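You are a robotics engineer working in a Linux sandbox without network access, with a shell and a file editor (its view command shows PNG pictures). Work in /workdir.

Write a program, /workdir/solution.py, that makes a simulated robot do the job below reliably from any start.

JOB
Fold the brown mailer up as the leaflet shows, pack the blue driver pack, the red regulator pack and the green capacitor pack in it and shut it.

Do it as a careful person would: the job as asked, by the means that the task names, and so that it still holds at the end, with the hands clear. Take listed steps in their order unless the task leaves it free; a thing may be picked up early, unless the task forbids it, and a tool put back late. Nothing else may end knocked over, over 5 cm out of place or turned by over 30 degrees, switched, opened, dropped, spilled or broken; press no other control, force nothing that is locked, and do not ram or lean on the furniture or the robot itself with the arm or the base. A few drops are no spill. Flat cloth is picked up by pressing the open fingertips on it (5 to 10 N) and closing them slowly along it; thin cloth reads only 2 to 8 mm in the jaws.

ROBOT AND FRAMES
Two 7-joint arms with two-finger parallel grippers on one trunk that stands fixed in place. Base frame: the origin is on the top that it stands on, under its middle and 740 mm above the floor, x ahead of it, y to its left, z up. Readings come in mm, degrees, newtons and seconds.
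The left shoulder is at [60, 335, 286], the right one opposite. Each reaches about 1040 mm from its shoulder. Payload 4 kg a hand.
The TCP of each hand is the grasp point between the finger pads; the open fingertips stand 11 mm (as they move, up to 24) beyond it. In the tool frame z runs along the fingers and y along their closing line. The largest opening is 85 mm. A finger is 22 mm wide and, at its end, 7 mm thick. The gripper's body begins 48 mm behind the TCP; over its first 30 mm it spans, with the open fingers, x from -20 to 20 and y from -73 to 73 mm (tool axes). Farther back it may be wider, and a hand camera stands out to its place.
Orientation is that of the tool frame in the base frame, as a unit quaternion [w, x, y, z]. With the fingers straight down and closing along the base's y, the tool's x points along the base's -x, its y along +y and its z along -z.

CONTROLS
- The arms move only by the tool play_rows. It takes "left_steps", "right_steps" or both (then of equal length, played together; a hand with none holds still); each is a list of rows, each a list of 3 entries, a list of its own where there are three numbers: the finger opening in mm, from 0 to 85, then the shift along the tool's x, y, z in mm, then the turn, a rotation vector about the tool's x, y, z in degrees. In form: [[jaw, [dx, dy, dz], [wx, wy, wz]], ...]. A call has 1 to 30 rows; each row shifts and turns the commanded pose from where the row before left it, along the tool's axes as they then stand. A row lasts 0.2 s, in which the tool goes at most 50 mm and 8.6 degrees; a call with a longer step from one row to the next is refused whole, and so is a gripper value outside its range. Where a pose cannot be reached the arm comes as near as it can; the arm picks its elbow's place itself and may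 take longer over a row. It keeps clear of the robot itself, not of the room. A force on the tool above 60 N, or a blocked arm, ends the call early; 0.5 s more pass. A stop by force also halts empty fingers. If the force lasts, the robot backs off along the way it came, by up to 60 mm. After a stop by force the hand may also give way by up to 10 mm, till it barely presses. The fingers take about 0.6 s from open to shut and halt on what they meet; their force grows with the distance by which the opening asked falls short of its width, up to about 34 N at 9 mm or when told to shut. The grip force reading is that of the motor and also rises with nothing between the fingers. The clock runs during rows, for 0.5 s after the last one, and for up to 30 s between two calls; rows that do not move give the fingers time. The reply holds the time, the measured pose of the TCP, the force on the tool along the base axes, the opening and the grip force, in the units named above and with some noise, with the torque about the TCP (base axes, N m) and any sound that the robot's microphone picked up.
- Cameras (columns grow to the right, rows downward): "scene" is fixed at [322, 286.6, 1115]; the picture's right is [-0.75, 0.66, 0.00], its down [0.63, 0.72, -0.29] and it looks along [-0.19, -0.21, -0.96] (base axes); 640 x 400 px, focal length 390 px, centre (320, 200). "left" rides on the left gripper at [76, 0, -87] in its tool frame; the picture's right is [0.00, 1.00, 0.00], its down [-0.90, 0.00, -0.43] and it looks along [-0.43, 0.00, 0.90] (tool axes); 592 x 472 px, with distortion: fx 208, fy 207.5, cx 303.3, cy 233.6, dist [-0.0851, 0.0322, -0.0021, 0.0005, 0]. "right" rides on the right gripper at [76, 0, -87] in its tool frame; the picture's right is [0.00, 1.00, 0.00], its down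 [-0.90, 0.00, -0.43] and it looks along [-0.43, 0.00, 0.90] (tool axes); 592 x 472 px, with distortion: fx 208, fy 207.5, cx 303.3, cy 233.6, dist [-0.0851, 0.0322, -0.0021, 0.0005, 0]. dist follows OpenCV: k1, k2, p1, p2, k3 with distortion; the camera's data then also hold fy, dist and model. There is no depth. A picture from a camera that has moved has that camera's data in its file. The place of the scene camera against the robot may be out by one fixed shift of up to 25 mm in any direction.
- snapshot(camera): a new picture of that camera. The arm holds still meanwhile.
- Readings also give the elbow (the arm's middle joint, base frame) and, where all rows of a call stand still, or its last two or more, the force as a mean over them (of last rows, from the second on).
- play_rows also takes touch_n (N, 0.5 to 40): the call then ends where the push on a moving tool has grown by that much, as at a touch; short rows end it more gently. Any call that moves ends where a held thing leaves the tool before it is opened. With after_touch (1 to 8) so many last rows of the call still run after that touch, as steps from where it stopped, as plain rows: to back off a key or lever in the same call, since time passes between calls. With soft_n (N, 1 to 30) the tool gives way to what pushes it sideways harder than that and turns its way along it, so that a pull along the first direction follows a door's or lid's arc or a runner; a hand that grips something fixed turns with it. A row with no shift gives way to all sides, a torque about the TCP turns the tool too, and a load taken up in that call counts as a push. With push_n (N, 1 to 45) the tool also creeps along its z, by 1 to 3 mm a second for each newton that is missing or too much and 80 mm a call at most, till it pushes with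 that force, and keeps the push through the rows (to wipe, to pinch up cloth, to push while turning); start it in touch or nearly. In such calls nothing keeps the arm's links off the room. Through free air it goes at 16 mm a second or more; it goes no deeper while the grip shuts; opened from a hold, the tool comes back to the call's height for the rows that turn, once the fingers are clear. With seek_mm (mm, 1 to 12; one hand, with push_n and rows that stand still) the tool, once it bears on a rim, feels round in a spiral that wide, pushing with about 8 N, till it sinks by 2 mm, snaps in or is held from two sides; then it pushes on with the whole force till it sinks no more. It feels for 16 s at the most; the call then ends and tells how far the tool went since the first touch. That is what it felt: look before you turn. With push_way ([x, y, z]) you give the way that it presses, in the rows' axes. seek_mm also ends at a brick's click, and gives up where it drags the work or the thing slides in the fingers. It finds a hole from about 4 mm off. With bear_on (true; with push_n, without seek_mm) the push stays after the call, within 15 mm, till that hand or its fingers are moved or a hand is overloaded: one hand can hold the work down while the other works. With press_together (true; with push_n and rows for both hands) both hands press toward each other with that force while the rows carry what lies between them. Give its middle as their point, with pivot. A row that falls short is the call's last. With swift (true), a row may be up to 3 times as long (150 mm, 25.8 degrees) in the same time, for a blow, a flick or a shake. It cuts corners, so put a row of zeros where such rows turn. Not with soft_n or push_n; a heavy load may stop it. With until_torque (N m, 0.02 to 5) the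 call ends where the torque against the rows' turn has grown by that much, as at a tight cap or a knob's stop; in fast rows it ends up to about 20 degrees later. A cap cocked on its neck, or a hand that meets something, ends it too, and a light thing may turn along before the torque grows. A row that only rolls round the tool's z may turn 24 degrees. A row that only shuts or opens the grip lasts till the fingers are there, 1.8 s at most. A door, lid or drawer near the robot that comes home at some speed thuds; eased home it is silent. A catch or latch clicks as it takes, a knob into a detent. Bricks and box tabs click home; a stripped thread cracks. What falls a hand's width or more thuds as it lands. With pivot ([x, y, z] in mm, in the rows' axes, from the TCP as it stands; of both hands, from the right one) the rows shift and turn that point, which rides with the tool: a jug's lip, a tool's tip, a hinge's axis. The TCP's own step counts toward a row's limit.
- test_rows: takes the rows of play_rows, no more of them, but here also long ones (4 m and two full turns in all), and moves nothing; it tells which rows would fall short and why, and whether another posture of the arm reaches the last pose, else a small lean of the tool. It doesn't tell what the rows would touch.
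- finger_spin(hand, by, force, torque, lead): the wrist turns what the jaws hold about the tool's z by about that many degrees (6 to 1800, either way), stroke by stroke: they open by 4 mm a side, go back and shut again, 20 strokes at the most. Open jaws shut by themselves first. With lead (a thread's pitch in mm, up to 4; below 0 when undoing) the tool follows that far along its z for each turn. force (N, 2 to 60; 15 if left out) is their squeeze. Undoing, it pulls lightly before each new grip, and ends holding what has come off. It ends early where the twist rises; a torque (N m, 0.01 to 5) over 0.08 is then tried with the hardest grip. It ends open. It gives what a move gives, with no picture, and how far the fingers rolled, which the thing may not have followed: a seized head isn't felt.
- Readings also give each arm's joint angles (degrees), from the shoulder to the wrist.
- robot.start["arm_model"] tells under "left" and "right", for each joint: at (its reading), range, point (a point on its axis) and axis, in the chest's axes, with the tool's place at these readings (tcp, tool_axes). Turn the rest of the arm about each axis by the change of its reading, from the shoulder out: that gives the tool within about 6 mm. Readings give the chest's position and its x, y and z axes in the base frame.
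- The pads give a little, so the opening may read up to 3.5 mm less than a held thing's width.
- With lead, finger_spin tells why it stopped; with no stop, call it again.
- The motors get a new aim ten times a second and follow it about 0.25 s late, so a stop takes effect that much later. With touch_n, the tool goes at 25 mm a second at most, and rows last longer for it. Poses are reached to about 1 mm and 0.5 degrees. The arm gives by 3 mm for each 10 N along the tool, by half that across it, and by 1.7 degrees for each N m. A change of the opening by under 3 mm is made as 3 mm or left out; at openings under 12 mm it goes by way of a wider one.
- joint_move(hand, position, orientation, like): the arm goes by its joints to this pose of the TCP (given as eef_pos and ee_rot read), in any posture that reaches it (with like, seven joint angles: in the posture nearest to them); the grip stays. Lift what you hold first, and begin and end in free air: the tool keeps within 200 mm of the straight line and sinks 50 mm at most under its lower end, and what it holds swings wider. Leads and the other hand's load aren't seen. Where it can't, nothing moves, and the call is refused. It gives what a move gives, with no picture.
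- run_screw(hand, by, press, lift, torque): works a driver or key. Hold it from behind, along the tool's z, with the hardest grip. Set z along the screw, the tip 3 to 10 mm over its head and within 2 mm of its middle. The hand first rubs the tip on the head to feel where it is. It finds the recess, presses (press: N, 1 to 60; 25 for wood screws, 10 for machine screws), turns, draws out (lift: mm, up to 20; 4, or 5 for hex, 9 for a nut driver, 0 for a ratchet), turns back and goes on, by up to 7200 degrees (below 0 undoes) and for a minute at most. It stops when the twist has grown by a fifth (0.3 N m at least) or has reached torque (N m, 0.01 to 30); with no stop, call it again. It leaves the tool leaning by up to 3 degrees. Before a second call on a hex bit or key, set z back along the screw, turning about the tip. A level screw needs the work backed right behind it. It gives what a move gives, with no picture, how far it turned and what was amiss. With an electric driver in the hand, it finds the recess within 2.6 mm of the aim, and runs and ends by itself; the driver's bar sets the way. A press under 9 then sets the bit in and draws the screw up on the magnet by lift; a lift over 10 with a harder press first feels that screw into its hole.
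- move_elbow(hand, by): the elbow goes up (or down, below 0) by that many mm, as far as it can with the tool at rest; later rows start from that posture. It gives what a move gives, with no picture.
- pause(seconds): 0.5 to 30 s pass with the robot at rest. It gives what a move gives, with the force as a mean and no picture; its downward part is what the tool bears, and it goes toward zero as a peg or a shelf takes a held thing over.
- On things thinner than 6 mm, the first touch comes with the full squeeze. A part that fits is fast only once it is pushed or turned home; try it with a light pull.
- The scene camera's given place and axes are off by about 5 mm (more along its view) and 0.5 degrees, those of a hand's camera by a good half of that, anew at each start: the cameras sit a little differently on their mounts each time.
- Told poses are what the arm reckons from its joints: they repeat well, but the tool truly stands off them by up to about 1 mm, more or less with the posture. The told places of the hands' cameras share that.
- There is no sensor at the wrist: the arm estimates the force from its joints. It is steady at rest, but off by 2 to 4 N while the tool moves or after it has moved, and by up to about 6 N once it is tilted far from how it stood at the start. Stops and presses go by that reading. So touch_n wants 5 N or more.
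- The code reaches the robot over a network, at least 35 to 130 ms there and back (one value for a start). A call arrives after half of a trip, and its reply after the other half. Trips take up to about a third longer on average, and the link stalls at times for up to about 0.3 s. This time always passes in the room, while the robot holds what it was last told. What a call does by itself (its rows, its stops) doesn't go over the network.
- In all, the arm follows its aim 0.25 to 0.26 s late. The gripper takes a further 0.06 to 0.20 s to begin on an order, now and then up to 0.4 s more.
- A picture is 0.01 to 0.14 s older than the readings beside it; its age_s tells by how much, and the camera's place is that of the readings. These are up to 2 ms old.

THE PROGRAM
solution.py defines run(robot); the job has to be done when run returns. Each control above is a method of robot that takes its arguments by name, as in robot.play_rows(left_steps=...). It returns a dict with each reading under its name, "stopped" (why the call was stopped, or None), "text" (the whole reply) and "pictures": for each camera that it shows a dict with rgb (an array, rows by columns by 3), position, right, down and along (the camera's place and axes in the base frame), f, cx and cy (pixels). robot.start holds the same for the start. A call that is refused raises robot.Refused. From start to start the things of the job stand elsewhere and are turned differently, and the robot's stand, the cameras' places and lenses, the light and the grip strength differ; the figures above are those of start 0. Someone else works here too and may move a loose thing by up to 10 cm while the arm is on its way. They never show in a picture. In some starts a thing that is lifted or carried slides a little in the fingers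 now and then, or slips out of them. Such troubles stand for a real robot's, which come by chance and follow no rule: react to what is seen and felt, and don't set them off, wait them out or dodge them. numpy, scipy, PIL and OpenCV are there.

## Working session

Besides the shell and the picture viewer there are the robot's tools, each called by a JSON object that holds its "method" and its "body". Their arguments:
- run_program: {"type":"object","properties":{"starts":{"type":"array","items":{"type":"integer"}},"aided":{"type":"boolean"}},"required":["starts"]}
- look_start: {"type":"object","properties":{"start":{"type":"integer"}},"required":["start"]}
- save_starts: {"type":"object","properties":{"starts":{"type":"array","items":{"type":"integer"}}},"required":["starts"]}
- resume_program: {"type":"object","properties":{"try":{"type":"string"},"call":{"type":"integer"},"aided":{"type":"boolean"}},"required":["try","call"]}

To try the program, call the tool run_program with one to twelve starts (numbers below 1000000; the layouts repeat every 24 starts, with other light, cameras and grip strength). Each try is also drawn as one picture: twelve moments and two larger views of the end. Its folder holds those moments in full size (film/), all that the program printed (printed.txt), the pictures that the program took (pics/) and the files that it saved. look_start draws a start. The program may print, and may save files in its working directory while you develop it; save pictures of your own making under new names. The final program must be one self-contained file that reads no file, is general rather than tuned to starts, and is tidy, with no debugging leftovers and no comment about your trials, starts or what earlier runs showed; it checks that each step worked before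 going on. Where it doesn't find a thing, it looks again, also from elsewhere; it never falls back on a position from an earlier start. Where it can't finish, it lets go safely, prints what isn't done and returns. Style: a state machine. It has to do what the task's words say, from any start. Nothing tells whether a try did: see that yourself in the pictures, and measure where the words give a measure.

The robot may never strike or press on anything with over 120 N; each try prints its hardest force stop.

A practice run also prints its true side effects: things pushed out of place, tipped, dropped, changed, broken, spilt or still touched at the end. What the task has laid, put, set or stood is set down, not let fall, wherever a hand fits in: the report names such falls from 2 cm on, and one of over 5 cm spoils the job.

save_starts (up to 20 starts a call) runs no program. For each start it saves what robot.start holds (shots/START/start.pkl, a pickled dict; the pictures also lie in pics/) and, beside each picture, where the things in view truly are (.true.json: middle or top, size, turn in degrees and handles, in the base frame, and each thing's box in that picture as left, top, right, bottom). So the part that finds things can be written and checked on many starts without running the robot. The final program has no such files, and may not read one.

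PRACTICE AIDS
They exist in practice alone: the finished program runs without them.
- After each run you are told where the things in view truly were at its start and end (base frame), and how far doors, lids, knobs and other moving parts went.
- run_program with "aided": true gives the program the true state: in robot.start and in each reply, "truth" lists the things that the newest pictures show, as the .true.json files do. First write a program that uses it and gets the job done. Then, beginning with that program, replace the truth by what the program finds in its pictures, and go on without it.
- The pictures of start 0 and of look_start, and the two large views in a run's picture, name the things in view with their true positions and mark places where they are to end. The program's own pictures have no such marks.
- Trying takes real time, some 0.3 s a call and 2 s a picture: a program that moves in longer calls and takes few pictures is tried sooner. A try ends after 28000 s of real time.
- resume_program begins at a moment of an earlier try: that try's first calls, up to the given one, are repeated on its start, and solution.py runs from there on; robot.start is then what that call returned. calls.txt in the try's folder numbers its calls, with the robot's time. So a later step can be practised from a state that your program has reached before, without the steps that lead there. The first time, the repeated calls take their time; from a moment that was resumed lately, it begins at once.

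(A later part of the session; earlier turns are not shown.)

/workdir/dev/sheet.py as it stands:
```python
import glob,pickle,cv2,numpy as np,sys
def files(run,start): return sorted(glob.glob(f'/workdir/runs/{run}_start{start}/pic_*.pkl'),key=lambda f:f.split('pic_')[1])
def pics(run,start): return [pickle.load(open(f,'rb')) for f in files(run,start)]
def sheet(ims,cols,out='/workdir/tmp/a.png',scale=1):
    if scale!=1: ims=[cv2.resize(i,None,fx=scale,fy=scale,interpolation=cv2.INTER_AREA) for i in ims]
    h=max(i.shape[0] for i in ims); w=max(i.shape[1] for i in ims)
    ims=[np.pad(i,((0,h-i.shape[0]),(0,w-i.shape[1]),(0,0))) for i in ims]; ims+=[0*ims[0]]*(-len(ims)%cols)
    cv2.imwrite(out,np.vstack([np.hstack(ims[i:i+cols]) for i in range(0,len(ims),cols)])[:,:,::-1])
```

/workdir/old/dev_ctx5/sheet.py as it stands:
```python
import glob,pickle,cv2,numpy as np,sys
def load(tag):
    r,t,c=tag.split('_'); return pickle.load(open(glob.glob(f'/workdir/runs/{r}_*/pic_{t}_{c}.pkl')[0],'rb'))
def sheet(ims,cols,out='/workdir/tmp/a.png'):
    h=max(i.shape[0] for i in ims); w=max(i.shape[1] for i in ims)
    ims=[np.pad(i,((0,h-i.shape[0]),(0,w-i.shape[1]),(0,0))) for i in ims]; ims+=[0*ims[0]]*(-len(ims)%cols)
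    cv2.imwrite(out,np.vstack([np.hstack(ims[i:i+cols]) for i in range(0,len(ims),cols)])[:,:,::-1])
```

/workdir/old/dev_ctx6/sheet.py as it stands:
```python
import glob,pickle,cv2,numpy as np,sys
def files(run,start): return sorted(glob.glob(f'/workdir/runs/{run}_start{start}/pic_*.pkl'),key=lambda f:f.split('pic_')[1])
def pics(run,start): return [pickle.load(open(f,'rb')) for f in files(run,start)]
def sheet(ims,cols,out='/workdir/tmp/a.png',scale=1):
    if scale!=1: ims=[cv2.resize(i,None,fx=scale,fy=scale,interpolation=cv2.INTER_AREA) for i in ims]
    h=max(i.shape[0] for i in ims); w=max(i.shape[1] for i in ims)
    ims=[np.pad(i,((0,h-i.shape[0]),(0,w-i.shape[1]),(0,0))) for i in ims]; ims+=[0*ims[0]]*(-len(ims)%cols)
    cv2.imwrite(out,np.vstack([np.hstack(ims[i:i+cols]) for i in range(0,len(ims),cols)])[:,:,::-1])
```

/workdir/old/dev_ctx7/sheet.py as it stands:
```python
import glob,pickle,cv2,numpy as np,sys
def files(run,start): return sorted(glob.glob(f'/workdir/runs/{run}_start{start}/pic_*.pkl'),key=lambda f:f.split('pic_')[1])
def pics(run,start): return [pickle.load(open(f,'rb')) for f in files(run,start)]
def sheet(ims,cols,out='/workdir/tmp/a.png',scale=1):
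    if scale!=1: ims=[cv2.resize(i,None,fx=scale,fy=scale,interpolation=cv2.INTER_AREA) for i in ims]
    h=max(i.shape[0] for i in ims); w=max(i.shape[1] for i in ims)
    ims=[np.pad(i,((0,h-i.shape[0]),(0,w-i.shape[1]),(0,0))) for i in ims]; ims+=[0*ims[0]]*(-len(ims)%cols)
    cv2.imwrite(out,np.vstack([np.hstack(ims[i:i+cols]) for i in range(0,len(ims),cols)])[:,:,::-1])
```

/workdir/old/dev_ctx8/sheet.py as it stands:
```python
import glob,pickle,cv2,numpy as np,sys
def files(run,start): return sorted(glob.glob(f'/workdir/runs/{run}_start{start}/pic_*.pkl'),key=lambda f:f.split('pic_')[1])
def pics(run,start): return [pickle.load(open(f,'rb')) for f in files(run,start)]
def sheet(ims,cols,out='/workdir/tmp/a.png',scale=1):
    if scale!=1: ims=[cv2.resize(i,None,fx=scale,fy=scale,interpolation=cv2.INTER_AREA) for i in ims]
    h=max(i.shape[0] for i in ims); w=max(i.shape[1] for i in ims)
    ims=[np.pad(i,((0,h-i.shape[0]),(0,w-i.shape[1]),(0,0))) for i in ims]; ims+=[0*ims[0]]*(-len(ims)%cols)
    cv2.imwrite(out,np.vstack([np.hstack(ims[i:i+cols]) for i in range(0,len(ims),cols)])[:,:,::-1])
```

```bash
cd /workdir; dev/py - <<'E'
import sys; sys.path.insert(0,'/workdir/dev')
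from sheet import *
last=None
for q in pics('050','122'):
    for n,t in q['truth'].items():
        if 'leaf' in n and n in q['fresh']:
            c=(tuple(t['centre']),t['yaw'])
            if c!=last: print(q['t'],q['tag'] if isinstance(q['tag'],str) else q['tag'][0],n,c,t.get('size')); last=c
print([n for n in q['truth'] if 'mailer' not in n])
E
awk '$2>1222 && $2<1325' runs/050_start122/calls.txt | grep -v "snap\|test" | tr '\n' ';'
```

```text
5.7 survey leaflet ((428.0, 330.0, 133.0), -85.0) [420.0, 193.0, 265.0]
415.1 see leaflet ((453.0, 334.0, 133.0), -79.0) [420.0, 193.0, 265.0]
972.0 pack leaflet ((460.0, 336.0, 133.0), -77.0) [420.0, 193.0, 265.0]
['blue driver pack', 'red regulator pack', 'green capacitor pack', 'leaflet', 'card divider', 'divider block', 'grid tote']
465 1222.8 s play_rows;467 1230.7 s joint_move;468 1236.9 s joint_move;471 1239.0 s play_rows;472 1242.8 s play_rows;473 1244.8 s play_rows;474 1248.2 s play_rows;475 1251.2 s joint_move;476 1255.6 s joint_move;479 1257.4 s play_rows;480 1260.4 s play_rows;481 1268.3 s joint_move;483 1270.0 s play_rows;485 1271.9 s play_rows;486 1275.1 s play_rows;487 1279.9 s play_rows;488 1282.2 s play_rows;489 1289.8 s pause;490 1292.0 s play_rows;491 1293.2 s play_rows;492 1294.3 s play_rows;493 1298.3 s joint_move;494 1301.9 s play_rows;495 1305.4 s joint_move;496 1307.3 s joint_move;497 1308.9 s play_rows;499 1310.6 s play_rows;501 1319.0 s joint_move;502 1320.4 s joint_move;
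```

```bash
cd /workdir; wc -l dev/[a-z]_*.py; cat dev/a_geom.py dev/c_model.py
```

```text
   153 dev/a_geom.py
   107 dev/b_kin.py
    90 dev/c_model.py
   100 dev/d_bot.py
   308 dev/e_vision.py
   339 dev/f_ops.py
   334 dev/g_plan.py
   427 dev/h_job.py
   200 dev/i_steps.py
  2058 total
import re
from collections import Counter
from itertools import groupby, product

import cv2
import numpy as np
from scipy import ndimage, sparse
from scipy.sparse.csgraph import dijkstra
from scipy.spatial import cKDTree
from scipy.spatial.transform import Rotation

HANDS = ("left", "right")
OTHER = {"left": "right", "right": "left"}
SIDE = {"left": 1, "right": -1}
EX, EY, EZ = np.eye(3)


# ---------------------------------------------------------------- geometry

def vec(*values):
    return np.array(values, float)


def unit(v):
    return np.asarray(v, float) / np.linalg.norm(v)


def dot(a, b):
    return a[..., 0] * b[..., 0] + a[..., 1] * b[..., 1] + a[..., 2] * b[..., 2]


def turn(axis, degrees):
    return Rotation.from_rotvec(unit(axis) * np.radians(degrees)).as_matrix()


def cos(degrees):
    return np.cos(np.radians(degrees))


def sin(degrees):
    return np.sin(np.radians(degrees))


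def wrap(degrees):
    return degrees - 360.0 * np.rint(degrees / 360.0)


def upright(camera_side):
    """Tool orientation with the fingers straight down and the camera on the given side."""
    x = unit([camera_side[0], camera_side[1], 0.0])
    return np.column_stack([x, np.cross(-EZ, x), -EZ])


def lean(toward, degrees):
    """Rotation that tips the wrist of an upright hand toward a level direction."""
    return turn(np.cross(EZ, toward), degrees)


class Place:
    """A frame lying on the table: origin and turn about the vertical."""

    def __init__(self, x, y, yaw):
        self.x, self.y, self.yaw = float(x), float(y), float(yaw)
        self.origin = vec(x, y, 0)
        self.axes = turn(EZ, yaw)

    def to_base(self, points):
        return np.asarray(points, float) @ self.axes.T + self.origin

    def from_base(self, points):
        return (np.asarray(points, float) - self.origin) @ self.axes

    def poses(self, path):
        return [Pose(self.to_base(p.at), self.axes @ p.axes, p.jaw, p.rows) for p in path]

    def near(self, other, distance, degrees):
        return np.linalg.norm(self.origin - other.origin) < distance and abs(wrap(self.yaw - other.yaw)) < degrees

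    def __repr__(self):
        return f"({self.x:.1f}, {self.y:.1f}, {self.yaw:.1f} deg)"


class Pose:
    """A waypoint of a hand: TCP, tool axes, opening, and the least number of rows to get there."""

    def __init__(self, at, axes, jaw, rows=1):
        self.at, self.axes, self.jaw, self.rows = np.asarray(at, float), axes, float(jaw), rows

    def moved(self, shift=(0, 0, 0), jaw=None, rows=1):
        return Pose(self.at + np.asarray(shift, float), self.axes, self.jaw if jaw is None else jaw, rows)

    def back(self, distance, jaw=None, rows=1):
        return self.moved(-distance * self.axes[:, 2], jaw, rows)

    def raised(self, height):
        return self.moved((0, 0, max(0.0, height - self.at[2])))

    def swung(self, axis, centre, degrees, rows=1):
        spin = turn(axis, degrees)
        return Pose(centre + spin @ (self.at - centre), spin @ self.axes, self.jaw, rows)

    def kept(self, seconds):
        return self.moved(rows=round(5 * seconds))


FINGER_HALF_WIDTH = 11.0
FINGER_THICKNESS = 7.5


def tip_reach(jaw):
    """How far the fingertips stand beyond the TCP at this opening."""
    return np.sqrt(57.15 ** 2 - (jaw / 2 - 5.3) ** 2) - 32.9


def tip_corners(axes, jaw, finger=None):
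    """Corners of the fingertips' ends from the TCP; `finger` is a direction that picks one of the two."""
    sides = (-1, 1) if finger is None else (np.sign(axes[:, 1] @ finger),)
    corners = [(sx * FINGER_HALF_WIDTH, sy * (jaw / 2 + t), tip_reach(jaw))
               for sx in (-1, 1) for sy in sides for t in (0, FINGER_THICKNESS)]
    return np.array(corners) @ axes.T


def tip_at(point, axes, jaw=0.0, toward=(), finger=None, rows=1):
    """The pose that puts the middle of the fingertip at `point`, or, along each of the
    mutually square directions in `toward`, its foremost corner."""
    corners = tip_corners(axes, jaw, finger)
    offset = corners.mean(0)
    for direction in toward:
        offset = offset + direction * ((corners @ direction).max() - offset @ direction)
    return Pose(np.asarray(point, float) - offset, axes, jaw, rows)


def angle_between(a, b):
    return np.degrees(np.arccos(np.clip((np.sum(a.axes * b.axes) - 1) / 2, -1, 1)))


def between(a, b, share):
    spin = Rotation.from_matrix(a.axes.T @ b.axes).as_rotvec()
    return Pose(a.at + share * (b.at - a.at), a.axes @ Rotation.from_rotvec(share * spin).as_matrix(),
                a.jaw + share * (b.jaw - a.jaw))


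def spread(start, path, step, swing):
    """The path cut into steps of at most `step` mm and `swing` degrees."""
    poses = []
    for goal in path:
        angle = angle_between(start, goal)
        count = int(max(goal.rows, np.ceil(np.linalg.norm(goal.at - start.at) / step), np.ceil(angle / swing)))
        for i in range(1, count + 1):
            poses.append(between(start, goal, i / count).moved(jaw=goal.jaw))
        start = goal
    return poses



# ---------------------------------------------------------------- the mailer
# Its frame: origin under the middle of the bottom, x along the length, y toward the lid.

CARD = 3.0
HALF_LENGTH, HALF_WIDTH, WALL = 98.0, 59.0, 67.0
EAR_CREASE, WING_CREASE = 95.0, 87.0
WALL_TOP, INNER_WALL, SIDE_END = 7.0, 65.0, 237.0
LID, FLAP = 115.0, 62.0
SIDE_PANELS = ("outer", "top", "inner")


def mirrored(half):
    return half + [(-x, y) for x, y in reversed(half)]


def mailer_panels():
    """name: (parent, point on the crease, way from the crease into the panel, flat outline)"""
    panels = {
        "bottom": (None, (0, 0), (0, 1), mirrored([(98, -59), (98, 59)])),
        "front": ("bottom", (0, -59), (0, -1),
                  mirrored([(4, -115), (9, -119), (12, -126), (95, -126), (95, -59)])),
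        "back": ("bottom", (0, 59), (0, 1), mirrored([(95, 59), (95, 126)])),
        "lid": ("back", (0, 126), (0, 1), mirrored([(87, 126), (87, 241)])),
        "flap": ("lid", (0, 241), (0, 1), mirrored([(83, 241), (83, 280), (80, 292), (72, 300), (60, 303)])),
    }
    for s in (1, -1):
        for name, parent, crease, outline in (
                ("front ear", "front", 95, [(95, -61), (150, -61), (150, -108.5), (124, -123), (95, -123)]),
                ("back ear", "back", 95, [(95, 61), (150, 61), (150, 108.5), (124, 123), (95, 123)]),
                ("outer", "bottom", 98, [(98, -60.5), (165, -60.5), (165, 60.5), (98, 60.5)]),
                ("top", ("outer", s), 165, [(165, -56), (172, -56), (172, 56), (165, 56)]),
                ("inner", ("top", s), 172, [(172, -56), (237, -54), (237, -42), (239, -42), (239, -20), (237, -20),
                                            (237, 20), (239, 20), (239, 42), (237, 42), (237, 54), (172, 56)]),
                ("wing", "lid", 87, [(87, 129), (102, 132), (116, 141), (132, 159), (145, 179), (145, 214), (87, 235)])):
            panels[name, s] = (parent, (s * crease, 0), (s, 0), [(s * x, y) for x, y in outline])
    return panels


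PANELS = mailer_panels()


def panel_frames(angles, panels=PANELS):
    """For each panel the turn and shift that take it from the flat blank to where it stands."""
    frames = {"bottom": (np.eye(3), np.zeros(3))}
    for name, (parent, point, way, _) in panels.items():
        if parent is not None:
            fold = cv2.Rodrigues(np.radians(angles.get(name, 0.0)) * vec(way[1], -way[0], 0))[0]
            pivot = vec(*point, CARD / 2)
            axes, shift = frames[parent]
            frames[name] = (axes @ fold, axes @ (pivot - fold @ pivot) + shift)
    return frames


def on_panel(angles, name, x, y, z=CARD / 2):
    axes, shift = panel_frames(angles)[name]
    return axes @ vec(x, y, z) + shift


def panel_points(outline, step):
    """Points along a panel's outline and over its face."""
    corners = np.array(outline, np.float32)
    points = [p for a, b in zip(corners, np.roll(corners, -1, 0))
              for p in np.linspace(a, b, int(np.linalg.norm(b - a) / step) + 1, endpoint=False)]
    xs, ys = (np.arange(low + step, high - step / 2, 1.5 * step) for low, high in zip(corners.min(0), corners.max(0)))
    points += [(x, y) for x in xs for y in ys if cv2.pointPolygonTest(corners, (float(x), float(y)), False) > 0]
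    return np.column_stack([points, np.full(len(points), CARD / 2)])


PANEL_POINTS = {name: panel_points(panel[3], 30) for name, panel in PANELS.items()}


def mailer_points(angles):
    frames = panel_frames(angles)
    return np.vstack([points @ frames[name][0].T + frames[name][1] for name, points in PANEL_POINTS.items()])


PACKS = {"red": vec(75, 46, 22), "green": vec(70, 36, 22), "blue": vec(100, 40, 22)}


def carton_panels(size):
    """A pack as a small folded carton; all its creases stand square."""
    x, y, high = (size - CARD) * (0.5, 0.5, 1)
    panels = {"bottom": (None, (0, 0), (0, 1), mirrored([(x, -y), (x, y)]))}
    for s in (1, -1):
        panels["side", s] = ("bottom", (0, s * y), (0, s), mirrored([(x, s * y), (x, s * (y + high))]))
        panels["end", s] = ("bottom", (s * x, 0), (s, 0), [(s * x, -y), (s * (x + high), -y), (s * (x + high), y), (s * x, y)])
    panels["top"] = (("side", 1), (0, y + high), (0, 1), mirrored([(x, y + high), (x, 3 * y + high)]))
    return panels
```

```bash
cd /workdir; cat dev/b_kin.py dev/d_bot.py
```

```text
# ---------------------------------------------------------------- arm model

SWIVELS = np.float32([0, -15, 15, -30, 30])
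HAND_BALLS = np.float32([(0, 0, -250, 48), (0, 0, -200, 48), (0, 0, -155, 46), (-12, 0, -105, 46), (65, 0, -160, 42),
                         (72, 0, -105, 34), (0, 40, -65, 30), (0, -40, -65, 30), (0, 0, -30, 28), (0, 0, 8, 15)])
ARM_BALLS = np.float32([*[55] * 4, *[50] * 4, *HAND_BALLS[:, 3]])


def bearing(y, x):
    return np.degrees(np.arctan2(y, x))


def unwound(angles, period):
    """Angles along the last axis with their jumps by whole periods taken out."""
    jumps = np.rint(np.diff(angles, prepend=angles[..., :1]) / period)
    return angles - period * np.cumsum(jumps, -1)


class Arm:
    """Shoulder-elbow-wrist model of one arm, for choosing among ways to do a step."""

    def __init__(self, hand, start):
        model = start["arm_model"][hand]
        points = np.array(model["point"]) + np.array(start["chest position"])
        tcp = np.array(model["tcp"]) + np.array(start["chest position"])
        self.hand = hand
        self.shoulder = np.float32([points[0][0], points[0][1], points[1][2]])
        self.upper, self.fore, self.tool = (float(np.linalg.norm(b - a)) for a, b in
                                            ((points[1], points[3]), (points[3], points[5]), (points[5], tcp)))
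        self.limits = [float(high) for _, high in model["range"]]
        self.mirror = -float(np.sign(model["axis"][0][2]))
        x, y, _ = np.array(model["tool_axes"]) @ (points[5] - points[3])
        self.roll_zero = 90.0 * round((model["at"][6] * self.mirror - bearing(y, -x)) / 90.0 + 2 * (model["at"][5] < 0))

    def follow(self, at, axes):
        """For m paths of n poses each: the least slack to the joints' limits (degrees) with the best
        swivel of the elbow, and the joint angles, elbows and wrists along the way."""
        at, axes = np.float32(at), np.float32(axes)
        wrist = at - self.tool * axes[..., 2]
        reach = np.sqrt(dot(wrist - self.shoulder, wrist - self.shoulder))
        along = (wrist - self.shoulder) / reach[..., None]
        left = np.stack([-along[..., 1], along[..., 0], 0 * reach], -1) / np.hypot(along[..., :1], along[..., 1:2])
        up = np.cross(along, left)
        first, second = (np.arccos(np.clip((a ** 2 + reach ** 2 - b ** 2) / (2 * a * reach), -1, 1))
                         for a, b in ((self.upper, self.fore), (self.fore, self.upper)))
        bend, c, s = np.degrees(first + second), np.cos(second), np.sin(second)
        rise, sway = cos(SWIVELS)[:, None, None], sin(SWIVELS)[:, None, None]
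        x, y, z = ([dot(axes[..., i], way) for way in (along, up, left)] for i in range(3))
        fore_x, fore_y, fore_z = (c * t[0] - s * (rise * t[1] + sway * t[2]) for t in (x, y, z))
        plain = bearing(rise * z[2] - sway * z[1], -c * (rise * z[1] + sway * z[2]) - s * z[0])
        roll = unwound(plain, 180)
        roll -= 180 * np.sign(roll[..., :1]) * (np.abs(roll[..., :1]) > 125)
        flips = np.rint((roll - plain) / 180)
        pitch = np.degrees(np.arccos(np.clip(fore_z, -1, 1)))
        spin = unwound(wrap(bearing(fore_y, -fore_x) + self.roll_zero + 180 * flips), 360)
        slack = np.minimum.reduce([self.limits[4] - np.abs(roll), self.limits[5] - pitch, self.limits[6] - np.abs(spin),
                                   75 - np.abs(np.diff(roll, prepend=roll[..., :1]))]).min(2)
        slack = np.minimum(slack, np.minimum(2 * (self.limits[3] - bend), bend - 10).min(1)) - np.abs(SWIVELS)[:, None] / 4
        best = np.minimum(slack, 25).argmax(0)
        pick = best, np.arange(len(at))
        out = rise[best] * up + sway[best] * left
        upper = np.cos(first)[..., None] * along + np.sin(first)[..., None] * out
        joints = np.stack([*self.shoulder_joints(upper, np.cross(out, along)), bend, self.mirror * roll[pick],
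                           pitch[pick] * (1 - 2 * (flips[pick] % 2)), self.mirror * spin[pick]], -1)
        return slack[pick], joints, self.shoulder + self.upper * upper, wrist

    def shoulder_joints(self, upper, hinge):
        """The first three joint angles, from the directions of the upper arm and of the elbow's axis."""
        across = upper[..., 0] * hinge[..., 1] - upper[..., 1] * hinge[..., 0]
        sign = np.where(across < 0, -1, 1)
        return (-self.mirror * bearing(sign * upper[..., 1], sign * upper[..., 0]),
                sign * np.degrees(np.arccos(np.clip(upper[..., 2], -1, 1))),
                self.mirror * bearing(sign * hinge[..., 2], sign * across))

    def balls(self, at, axes, elbow, wrist):
        """Centres of the balls (radii in ARM_BALLS) that cover the arm and its hand."""
        upper = [self.shoulder + share * (elbow - self.shoulder) for share in (0.4, 0.6, 0.8, 1.0)]
        fore = [elbow + share * (wrist - elbow) for share in (0.25, 0.5, 0.75, 1.0)]
        hand = at[..., None, :] + HAND_BALLS[:, :3] @ np.swapaxes(axes, -1, -2)
        return np.concatenate([np.stack(upper + fore, -2), hand], -2, dtype=np.float32)


def postures(joints):
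    """This posture, its twin with the shoulder turned half round, and one with the elbow straight up;
    first the one that leaves the shoulder most room on the way down."""
    first, second, third = joints[:3]
    twin, level = [wrap(first + 180), -second, wrap(third + 180)], [first - third, second, 0]
    order = [twin, level, joints[:3]] if second < 0 and abs(third) > 40 else [joints[:3], level, twin]
    return [np.concatenate([shoulder, joints[3:]]) for shoulder in order]


def sampled(path):
    """Places and axes along a path, at fairly even steps and at its lowest and most leaning."""
    poses, dense = path[:1], spread(path[0], [p.moved() for p in path[1:]], 110.0, 20.0)
    marked = [min(dense, key=lambda p: p.at[2]), max(dense, key=lambda p: p.axes[2, 2]), dense[-1]]
    for pose in dense:
        if pose in marked or np.linalg.norm(pose.at - poses[-1].at) / 40 + angle_between(pose, poses[-1]) / 12 > 1:
            poses.append(pose)
    return np.array([p.at for p in poses]), np.array([p.axes for p in poses])


def gap(centres, radii, other_centres, other_radii):
    """Least distance between two sets of balls, over the last two axes of each."""
    apart = np.sqrt(sum((centres[..., :, None, i] - other_centres[..., None, :, i]) ** 2 for i in range(3)))
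    return (apart - radii[:, None] - other_radii).min((-1, -2))


# ---------------------------------------------------------------- moving the hands

class Trouble(Exception):
    """A step went otherwise than planned."""


class Hands:
    """Both arms: keeps the readings and the pose that each hand was last sent to."""

    def __init__(self, robot):
        self.robot = robot
        self.reading = dict(robot.start)
        self.aim = {hand: self.pose(hand) for hand in HANDS}
        self.laden, self.clicks = False, 0

    def pose(self, hand):
        w, x, y, z = self.reading[hand + "_ee_rot"]
        return Pose(self.reading[hand + "_eef_pos"], Rotation.from_quat([x, y, z, w]).as_matrix(),
                    np.clip(self.width(hand), 0, 85))

    def width(self, hand):
        return self.reading[hand + "_grip_width"]

    def joints(self, hand):
        return np.array(self.reading[hand + "_joint angles"], float)

    def force(self, hand):
        return np.array(self.reading[hand + "_wrist_force"], float)

    def note(self, reply):
        self.reading.update(reply)
        self.clicks += "".join(re.findall("heard.*", reply["text"])).count("click")
        return reply

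    def wait(self, seconds):
        self.note(self.robot.pause(seconds=seconds))

    def look(self, camera):
        return self.note(self.robot.snapshot(camera=camera))["pictures"][camera]

    def resync(self, hand):
        self.aim[hand] = self.pose(hand).moved(jaw=self.aim[hand].jaw)

    def rows(self, hand, poses):
        rows, last = [], self.aim[hand]
        for pose in poses:
            spin = Rotation.from_matrix(last.axes.T @ pose.axes).as_rotvec()
            rows.append([pose.jaw, (last.axes.T @ (pose.at - last.at)).tolist(), np.degrees(spin).tolist()])
            last = pose
        return rows

    def play(self, paths, step=45.0, swing=8.0, **options):
        """Moves the hands along their paths together; returns why that was stopped, or None. Card
        that slips off the fingertips stops a call too: then the rest of the path is taken up again."""
        poses = {hand: spread(self.aim[hand], path, step, swing) for hand, path in paths.items()}
        count = max(len(p) for p in poses.values())
        poses = {hand: p + p[-1:] * (count - len(p)) for hand, p in poses.items()}
        while count:
            part = {hand: p[:30] for hand, p in poses.items()}
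            steps = {hand + "_steps": self.rows(hand, p) for hand, p in part.items()}
            stopped = self.note(self.robot.play_rows(**steps, **options))["stopped"]
            row = re.search(r"row (\d+)", stopped or "")
            done = min(int(row[1]) if row else 30, count)
            self.aim.update({hand: p[done - 1] for hand, p in part.items()})
            short = [hand for hand in part if np.linalg.norm(self.pose(hand).at - self.aim[hand].at) > 25]
            if stopped or short:
                aims = dict(self.aim)
                for hand in HANDS:
                    self.resync(hand)
                if self.laden or "left the tool" not in (stopped or ""):
                    return stopped or f"the {short[0]} arm fell short"
                for hand in HANDS:
                    if hand not in paths and np.linalg.norm(aims[hand].at - self.aim[hand].at) > 2:
                        self.go(hand, [aims[hand]])
                return self.play({hand: p[done:] or p[-1:] for hand, p in poses.items()}, step, swing, **options)
            poses, count = {hand: p[done:] for hand, p in poses.items()}, count - done
        return None

    def go(self, hand, path, step=45.0, swing=8.0):
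        stopped = self.play({hand: path}, step, swing)
        if stopped:
            raise Trouble(stopped)

    def joints_allow(self, hand, path):
        poses = [path[i] for i in np.unique(np.linspace(0, len(path) - 1, 30).astype(int))]
        return "at its end" not in self.robot.test_rows(**{hand + "_steps": self.rows(hand, poses)})["text"]

    def joint_move(self, hand, pose, like):
        x, y, z, w = Rotation.from_matrix(pose.axes).as_quat().tolist()
        try:
            reply = self.robot.joint_move(hand=hand, position=pose.at.tolist(), orientation=[w, x, y, z],
                                          like=[float(angle) for angle in like])
        except self.robot.Refused as refusal:
            raise Trouble(str(refusal)) from refusal
        self.note(reply)
        self.resync(hand)
        if reply["stopped"]:
            raise Trouble(reply["stopped"])
```

```bash
cd /workdir; cat dev/f_ops.py
```

```text
# ---------------------------------------------------------------- hand paths, in the mailer's frame

CLEAR_HEIGHT = 330.0
SQUARE = 88.5
FRONT_CREASE, BACK_CREASE = vec(0, -HALF_WIDTH, CARD / 2), vec(0, HALF_WIDTH, CARD / 2)


class Way:
    """One way to do a step: the stages of the working hand's path, the other hand's holds and the angles that
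    these set, the points that need the table under them, and the take of a pack that needs room."""

    def __init__(self, stages, holds=(), held=(), feet=(), take=None):
        self.stages, self.holds, self.held, self.feet, self.take = stages, holds, dict(held), feet, take
        self.work = [pose for stage in stages for pose in stage]


def way_up(pose):
    """Straight up till the hand is over the mailer, then on to the clear height, turning upright."""
    righted = Rotation.align_vectors([-EZ], [pose.axes[:, 2]])[0].as_matrix() @ pose.axes
    return [pose.raised(200), Pose(pose.raised(CLEAR_HEIGHT).at, righted, pose.jaw)]


def from_above(path):
    return [*way_up(path[0])[::-1], *path, *way_up(path[-1])]


def corner_at(point, axes, corner=(0, 0), jaw=0.0, rows=1):
    """The pose that puts a point of the fingertips (x and y in the tool's frame) at `point`."""
    return Pose(np.asarray(point, float) - axes @ vec(*corner, tip_reach(jaw)), axes, jaw, rows)


class Crease:
    """A crease lying on the table, with the fingertip poses for raising the panel beyond it."""

    def __init__(self, point, out):
        self.point, self.out = vec(*point, 0), vec(*out, 0)

    def tip(self, far, high, tilt, rows=1):
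        """Shut fingers leaning outward, their leading edge so far out from the crease and so high."""
        axes = lean(self.out, tilt) @ upright(self.out)
        return corner_at(self.point + far * self.out + high * EZ, axes, (-FINGER_HALF_WIDTH, 0), rows=rows)

    def behind(self, radius, angle, tilt, rows=1):
        """The leading edge on the outer face of the panel when that stands at `angle`."""
        return self.tip(radius * cos(angle) + CARD / 2 * sin(angle),
                        CARD / 2 + radius * sin(angle) - CARD / 2 * cos(angle), tilt, rows)


def press(point, axes, depth):
    """Comes down on the card with shut fingers and bears on it."""
    return [tip_at(point + lift * EZ, axes, toward=(-EZ,), rows=rows) for lift, rows in ((80, 1), (7, 1), (-depth, 3))]


def pinch(shut, jaw):
    return [shut.back(75, jaw), shut.moved(jaw=jaw), shut.moved(rows=4)]


def front_pinches(height, jaw):
    """The ways to take the standing front wall by its faces, each under (x, camera side, lean)."""
    choices = [(s * x, s * camera, s * tilt) for s in (1, -1)
               for x, camera, tilt in ((45, -1, 20), (45, 1, 20), (25, 1, 0), (25, -1, 30))]
    return {(x, camera, tilt): pinch(corner_at((x, -HALF_WIDTH, height), lean(EX, tilt) @ upright(camera * EX))
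                                     .swung(EX, FRONT_CREASE, 90 - SQUARE), jaw)
            for x, camera, tilt in choices}


DEEP_PINCHES, SHALLOW_PINCHES = front_pinches(14, 45), front_pinches(52, 32)


def cages():
    """Pairs of paths that each slide a fingertip into a nook of the flat blank, so that the two carry it;
    the firmest come first."""
    nooks = {"wing": ((172, 138), (124, 132)), "flap": ((125, 275), (95, 246.5)), "ear": ((188, -94), (162, -68.5))}

    def slide(name, side, camera, tilt):
        start, end = (vec(side * x, y, 0) for x, y in nooks[name])
        return [tip_at(point + z * EZ, lean(-side * EX, tilt) @ upright(camera * EX), toward=(-EZ,), rows=rows)
                for point, z, rows in ((start, 70, 1), (start, 7, 1), (start, -2, 2), (end, -2, 6))]

    slides = {key: slide(*key) for key in product(nooks, (1, -1), (1, -1), (0, 12))}
    pairs = [(a, b) for a in slides for b in slides if a[1] != b[1] and "wing" in (a[0], b[0]) and 0 in (a[3], b[3])]
    return [(slides[a], slides[b]) for a, b in sorted(pairs, key=lambda pair: (pair[0][0] != pair[1][0], pair[0][3] + pair[1][3]))]


CAGES = cages()


def pushing(angles, name, x, y, axes, top=None, rows=1):
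    """Shut fingers against the outer face of a panel, the middle of their tips level with the panel's
    point (x, y). `top` is the y of a free edge that the fingers cross."""
    frame, shift = panel_frames(angles)[name]
    corners = tip_corners(axes, 0.0) @ frame
    middle = corners.mean(0)
    corners = corners - middle
    if top is not None:
        shaft = -axes[:, 2] @ frame
        corners = np.vstack([corners, corners + np.outer((top - y - corners[:, 1]) / shaft[1], shaft)])
    return Pose(frame @ (vec(x, y, -corners[:, 2].max()) - middle) + shift, axes, 0.0, rows)


def front_wall_ways(angles, floor):
    """Lifts the wall's edge by friction, gets under it, and folds it so far over that it springs back upright."""
    ways = []
    for s in (1, -1):
        crease = Crease((-25 * s, -HALF_WIDTH), (0, -1))
        lift = [crease.tip(74, 25, 0), crease.tip(74, 8, 0), crease.tip(74, floor, 0, 2), crease.tip(74, floor, 0),
                crease.tip(58, floor, 0, 3), crease.tip(58, floor, 0, 4),
                *[crease.behind(58, a, 0) for a in (5, 12, 20, 28, 36, 45)], crease.behind(58, 45, 0, 12),
                crease.behind(80, 45, 0)]
        fold = [crease.tip(85, 20, 25), crease.tip(80, 9, 25), crease.tip(62, 9, 25)]
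        fold += [crease.behind(52, a, tilt) for a, tilt in ((20, 25), (30, 30), (45, 35), (60, 35), (75, 35), (90, 35),
                                                            (105, 35), (120, 32), (135, 28), (147, 24), (159, 22))]
        leave = [fold[-1].kept(7.5), *[crease.behind(52, a, 30) for a in (135, 120, 105, 90, 70)], crease.tip(45, 70, 30)]
        stages = [(lift if angles["front"] < 15 else []) + fold + leave]
        for toward, tilt, camera in ((45, 15, 0), (45, 15, 90), (45, 15, 180), (0, 25, 0), (0, 25, 90), (0, 13, 90)):
            axes = lean(vec(s * cos(toward), sin(toward), 0), tilt) @ upright((s * cos(camera), sin(camera)))
            ways.append(Way(stages, [press(vec(20 * s, 42, CARD), axes, 14)], feet=[(20 * s, 42), (0, -30)]))
    return ways


def tipped(pose, side, degrees):
    """The pose of a hand that holds the mailer once that is tipped up at one side."""
    return pose.swung(EY, vec(-side * HALF_LENGTH, 0, 0), -degrees * side)


def back_wall_ways():
    """Tips the blank sideways to get under the flap, raises lid and wall together, then comes in
    low behind the wall and folds that over."""
    ways = []
    hold = press(vec(0, -10, CARD), lean(-EY, 17) @ upright(-EY), 11)
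    for side in (1, -1):
        crease = Crease((42 * side, HALF_WIDTH), (0, 1))
        under = [crease.tip(265, 50, 38), crease.tip(265, 15, 38), crease.tip(228, 15, 38)]
        fold = [crease.behind(*step) for step in ((224, 5, 38), (220, 15, 38), (218, 30, 40), (216, 45, 45), (216, 60, 45),
                                                  (216, 75, 45), (216, 90, 45), (216, 102, 45), (216, 102, 45, 12),
                                                  (216, 80, 50), (216, 60, 55), (200, 35, 55))]
        low = [crease.behind(*step) for step in ((55, 55, 55), (55, 70, 55), (52, 85, 50), (52, 100, 45), (52, 115, 40),
                                                 (52, 128, 35), (52, 138, 30))]
        fold += [crease.tip(90, 48, 55), *low, low[-1].kept(7.5), *low[-2::-1], crease.tip(90, 40, 55), crease.tip(190, 60, 55)]
        for (x, _, _), grip in DEEP_PINCHES.items():
            if x * side > 0:
                ways.append(Way([under, fold], [grip, [tipped(grip[-1], side, 12)], hold], feet=[(0, -50), (0, 30)]))
    return ways


def ear_path(angles, wall, side):
    """Swings an ear round its crease from behind, far enough for it to spring back square."""
    if wall == "back":
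        steps = ((0, 36, 40, 5), (30, 32, 40, 8), (60, 28, 38, 10), (90, 22, 35, 12), (120, 20, 30, 14),
                 (140, 20, 27, 15), (157, 20, 25, 15))
    else:
        steps = [(a, 38, 15, ahead) for a, ahead in ((-35, 5), (0, 5), (30, 3), (60, 0), (90, 0), (120, 0), (140, 0), (155, 0))]
    way, out, name = (1 if wall == "back" else -1), side * EX, (wall + " ear", side)
    sweep = [pushing({**angles, name: angle}, name, side * (EAR_CREASE + 38), way * (HALF_WIDTH + high),
                     lean(out, tilt) @ lean(-EY, ahead) @ upright(out), top=way * (HALF_WIDTH + 62))
             for angle, high, tilt, ahead in steps]
    first, last = sweep[0].moved((0, 14 * way, 0)), sweep[-4].moved(15 * out)
    return [first.back(70), first, *sweep, sweep[-1].kept(4.5), *sweep[-2:-5:-1], last, last.back(70)]


def ear_ways(angles, side, walls):
    angles = {**angles, "front": SQUARE}
    stages = [ear_path(angles, wall, side) for wall in walls]
    return [Way([[path[0].moved((0, 0, 50)), *path] for path in stages], [grip])
            for (x, _, tilt), grip in DEEP_PINCHES.items() if x * side < 0 and tilt != 0]


def roll_pose(side, x, z, tilt, jaw, back=True, rows=1):
    """The tip of the finger nearer the middle at (x, z), by its back or by its pad."""
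    axes = lean(side * EX, tilt) @ upright(-EY)
    inner = -np.sign(side * axes[0, 1])
    return corner_at((side * x, -8, z), axes, (0, inner * (jaw / 2 + FINGER_THICKNESS * back)), jaw, rows)


def roll_stages(angles, side):
    """Gets under the inner wall, carries it up and over, pinches it against the outer wall, and presses
    the tabs home. A side that is partly rolled already is taken up from where it stands."""
    under = [roll_pose(side, x, z, 40, 0) for x, z in ((265, 60), (262, 10), (222, 10))]
    up = [roll_pose(side, 98 + r * cos(a), 1.5 + r * sin(a), tilt, jaw) for a, r, tilt, jaw in
          ((12, 122, 40, 0), (25, 120, 40, 0), (40, 119, 40, 0), (55, 118, 38, 30), (70, 117, 34, 60),
           (85, 116, 30, 60), (100, 114, 28, 60))]
    over = [roll_pose(side, 93 - 50 * sin(a), 68 + 50 * cos(a), tilt, jaw, rows=2) for a, tilt, jaw in
            ((40, 28, 60), (60, 28, 60), (80, 25, 58), (100, 20, 52))]
    down = [roll_pose(side, x, z, tilt, jaw, False, 3) for x, z, tilt, jaw in
            ((52, 45, 14, 50), (51, 31, 8, 51), (60, 18, 3, 41), (72, 11, 0, 28), (82, 10, 0, 18))]
    shut = corner_at((side * 94.5, -8, 10), upright(-EY), rows=5)
    seat = [shut, shut.moved(jaw=6, rows=6), shut.moved((0, 0, -7), 6, 4), shut.moved((0, 0, -2), 26, 4),
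            shut.moved((0, 0, 74), 26)]
    home = [shut.moved((0, 14, z - 10), rows=rows) for z, rows in ((84, 4), (74, 1), (62, 4), (62, 4), (84, 2))]
    if angles["inner", side] == 90:
        return [[roll_pose(side, 58, z, 3, 52, False) for z in (120, 45)], down[2:], seat, home]
    if angles["outer", side] > 25:
        beside = [over[1].moved((side * x, 0, z), rows=rows) for x, z, rows in ((80, 70, 1), (80, -8, 1), (35, -8, 4))]
        return [beside[:2], beside[2:] + over[1:] + down, seat, home]
    return [under, up + over + down, seat, home]


def side_ways(angles, side):
    """The first side is rolled with the back wall held square by its far ear, the second by the front wall."""
    stages = roll_stages(angles, side)
    if angles["inner", -side] == 90:
        return [Way(stages, [grip, [tipped(grip[-1], side, 8)]])
                for (x, _, tilt), grip in DEEP_PINCHES.items() if x * side < 0 and tilt != 0]
    ways = []
    for ahead in (20, 30):
        shut = corner_at((-side * EAR_CREASE, 28, 30), lean(-EY, ahead) @ upright(-EY))
        rise = [shut.swung(EX, BACK_CREASE, a - 90, 2) for a in np.linspace(angles["back"], SQUARE + 2, 5)]
        ways.append(Way(stages, [pinch(rise[0], 40) + rise[1:], [tipped(rise[-1], side, 8)]], {"back": 90.0}))
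    return ways


class Grasp:
    """A way to hold a pack across its width or by its ends, in the pack's frame. The hand leans along the
    pads; where it comes in askew, the shutting fingers turn the pack straight."""

    def __init__(self, name, camera, tilt, skew=0, by_ends=False):
        self.name, self.tilt, self.skew, self.width = name, tilt, skew, PACKS[name][0 if by_ends else 1]
        axes = turn(EZ, 90 * by_ends) @ lean(EX, tilt) @ upright(camera * EX)
        self.shut = tip_at(vec(0, 0, 8), axes, self.width, toward=(-EZ,)).moved(jaw=0, rows=4)
        wide = min(85, self.width + 30 + abs(skew))
        self.take = Place(0, 0, skew).poses([self.shut.moved((0, 0, 70), wide), self.shut.moved(jaw=wide), self.shut])

    def put(self, place, height):
        """Down from above and away again, with the pack's underside coming to rest at `height`."""
        down = place.poses([self.shut.moved((0, 0, height))])[0]
        return [down.moved((0, 0, 100 - height)), down, down.moved(jaw=self.width + 10, rows=4),
                down.moved((0, 0, 100 - height), self.width + 10)]


def grasps(name, tilts):
    return [Grasp(name, camera, tilt) for tilt in tilts for camera in (1, -1)]


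def awkward_grasps(name):
    turns = [(skew, False) for skew in (20, -20, 38, -38)] + [(0, True)] * int(PACKS[name][0] < 80)
    return [Grasp(name, camera, tilt, *how) for tilt in ALL_TILTS for camera in (1, -1) for how in turns]


PACKING_TILTS = (0, 20, -20, 33, -33)
ALL_TILTS = (*PACKING_TILTS, 10, -10, 45, -45, 55, -55)
BERTHS = {"red": (-33, 7, 90, CARD), "green": (28, 7, 90, CARD), "blue": (0, -8, 0, CARD + 22)}


def packing_ways(take):
    """Red and green lie across the box and blue along it on top of them; the hand keeps off the lid."""
    x, y, yaw, height = BERTHS[take.grasp.name]
    ways = []
    for berth in (Place(x, y, yaw), Place(x, y, yaw + 180)):
        path = take.grasp.put(berth, height)
        camera, _, fingers = path[0].axes.T
        if fingers[1] > -0.01 and (camera[1] < 0.1 or fingers[1] > 0.3):
            ways.append(Way([path], take=take))
    return ways


def with_panel(angles, name, path):
    """Poses given on the flat blank, carried along with one of its panels."""
    axes, shift = panel_frames(angles)[name]
    return [Pose(axes @ pose.at + shift, axes @ pose.axes, pose.jaw, pose.rows) for pose in path]


def edgewise(side, slope, camera):
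    """Tool axes for straddling the flat blank from one side of its far end."""
    z, x = vec(-side * cos(slope), -sin(slope), 0), camera * vec(-side * sin(slope), cos(slope), 0)
    return np.column_stack([x, np.cross(z, x), z])


def far_pinches(side):
    return [grip for (x, _, tilt), grip in SHALLOW_PINCHES.items() if x * side < 0 and tilt != 0]


def flap_ways(angles):
    """Takes the tuck flap by a corner and turns it round its crease."""
    ways = []
    for side, slope, camera in product((1, -1), (20, 45), (1, -1)):
        shut = corner_at((58 * side, 275, CARD / 2), edgewise(side, slope, camera))
        take = with_panel(angles, "flap", pinch(shut, 45))
        over, back = ([with_panel({**angles, "flap": a}, "flap", [shut])[0] for a in np.linspace(start, end, count)[1:]]
                      for start, end, count in ((angles["flap"], 116, 13), (116, 70, 6)))
        opened = back[-1].moved(jaw=35, rows=4)
        stages = [take, [*over, over[-1].kept(5), *back, opened, opened.back(75)]]
        ways += [Way(stages, [grip]) for grip in far_pinches(side)]
    return ways


def wing_ways(angles, side, fold):
    """One finger swings the wing round its crease, and squeezes it toward the other, which is behind the lid."""
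    ways = []
    for slope, camera in product((30, 45), (1, -1)):
        axes = edgewise(side, slope, camera)

        def at(angle, jaw=None, rows=1, radius=44):
            out, normal = vec(side * cos(angle), 0, sin(angle)), vec(-side * sin(angle), 0, cos(angle))
            point = vec(side * WING_CREASE, 180, CARD / 2) + radius * out - CARD / 2 * normal
            jaw = point[2] if jaw is None else jaw
            edge = np.sign(axes[2, 1]) * (jaw / 2 + FINGER_THICKNESS * (angle < 90))
            return corner_at(point, axes, (camera * FINGER_HALF_WIDTH, edge), jaw, rows)

        sweep = [at(a, 66, 2, radius) for a, radius in ((-20, 52), (0, 50), (20, 53), (40, 55), (60, 55), (80, 52), (100, 48))]
        sweep += [at(115, 52, 2, 46), at(130, 40, 2)]
        squeeze = [at(fold - 8, rows=2), at(fold, rows=2), at(fold, rows=33)]
        leave = [at(130, 40, 2), at(115, 50, 2), at(100, 60, 2), at(75, 60, 2)]
        path = with_panel(angles, "lid", [sweep[0].back(60), *sweep, *squeeze, *leave, leave[-1].back(60)])
        ways += [Way([path], [grip]) for grip in far_pinches(side)]
    return ways


def lid_pose(angles, camera, lid, tilt, jaw, short=44, rows=1):
    """One fingertip on the lid, so far short of the flap's crease, and the other ahead of it."""
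    axes = lean(EY, tilt) @ upright(camera * EX)
    point = on_panel({**angles, "lid": lid}, "lid", 0, 241 - short, 0)
    return corner_at(point, axes, (0, np.sign(axes[1, 1]) * jaw / 2), jaw, rows)


def wedge_pose(angles, camera, lid, flap):
    """One fingertip on the lid and one on the flap, which sets both their angles."""
    angles = {**angles, "lid": lid, "flap": flap}
    chord = on_panel(angles, "flap", 0, 241 + 36, 0) - on_panel(angles, "lid", 0, 241 - 44, 0)
    return lid_pose(angles, camera, lid, np.degrees(np.arctan2(chord[2], -chord[1])), np.linalg.norm(chord), rows=3)


def lid_ways(angles):
    """Brings the lid down with the flap held in behind the front wall, while the other hand bears on a side wall."""
    ways = []
    for side in (1, -1):
        camera = -side
        push = [lid_pose(angles, camera, lid, 27, 85, 17) for lid in np.linspace(min(angles["lid"] - 6, 20), 36, 5)]
        push.append(lid_pose(angles, camera, 36, 27, 85, rows=2))
        tuck = [wedge_pose(angles, camera, lid, flap) for lid, flap in
                ((37, 68), (41, 84), (45, 98), (49, 109), (53, 119), (59, 119), (65, 119))]
        shut = [lid_pose(angles, camera, lid, tilt, tuck[-1].jaw, rows=3) for lid, tilt in ((72, -17), (78, -9), (84, -3), (90, 0))]
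        stages = [[push[0].back(60), *push], tuck, [*shut, shut[-1].moved((0, 0, -7), rows=3)]]
        for tilt in (18, 23, 28):
            axes = lean(side * EX, tilt) @ upright(side * EX)
            hold = [corner_at((side * 99.5, -8, 70 + lift), axes, (-2, 0), 66, rows) for lift, rows in ((60, 1), (7, 1), (-12, 3))]
            ways.append(Way(stages, [hold], feet=[(side * 80, -8)]))
    return ways
```

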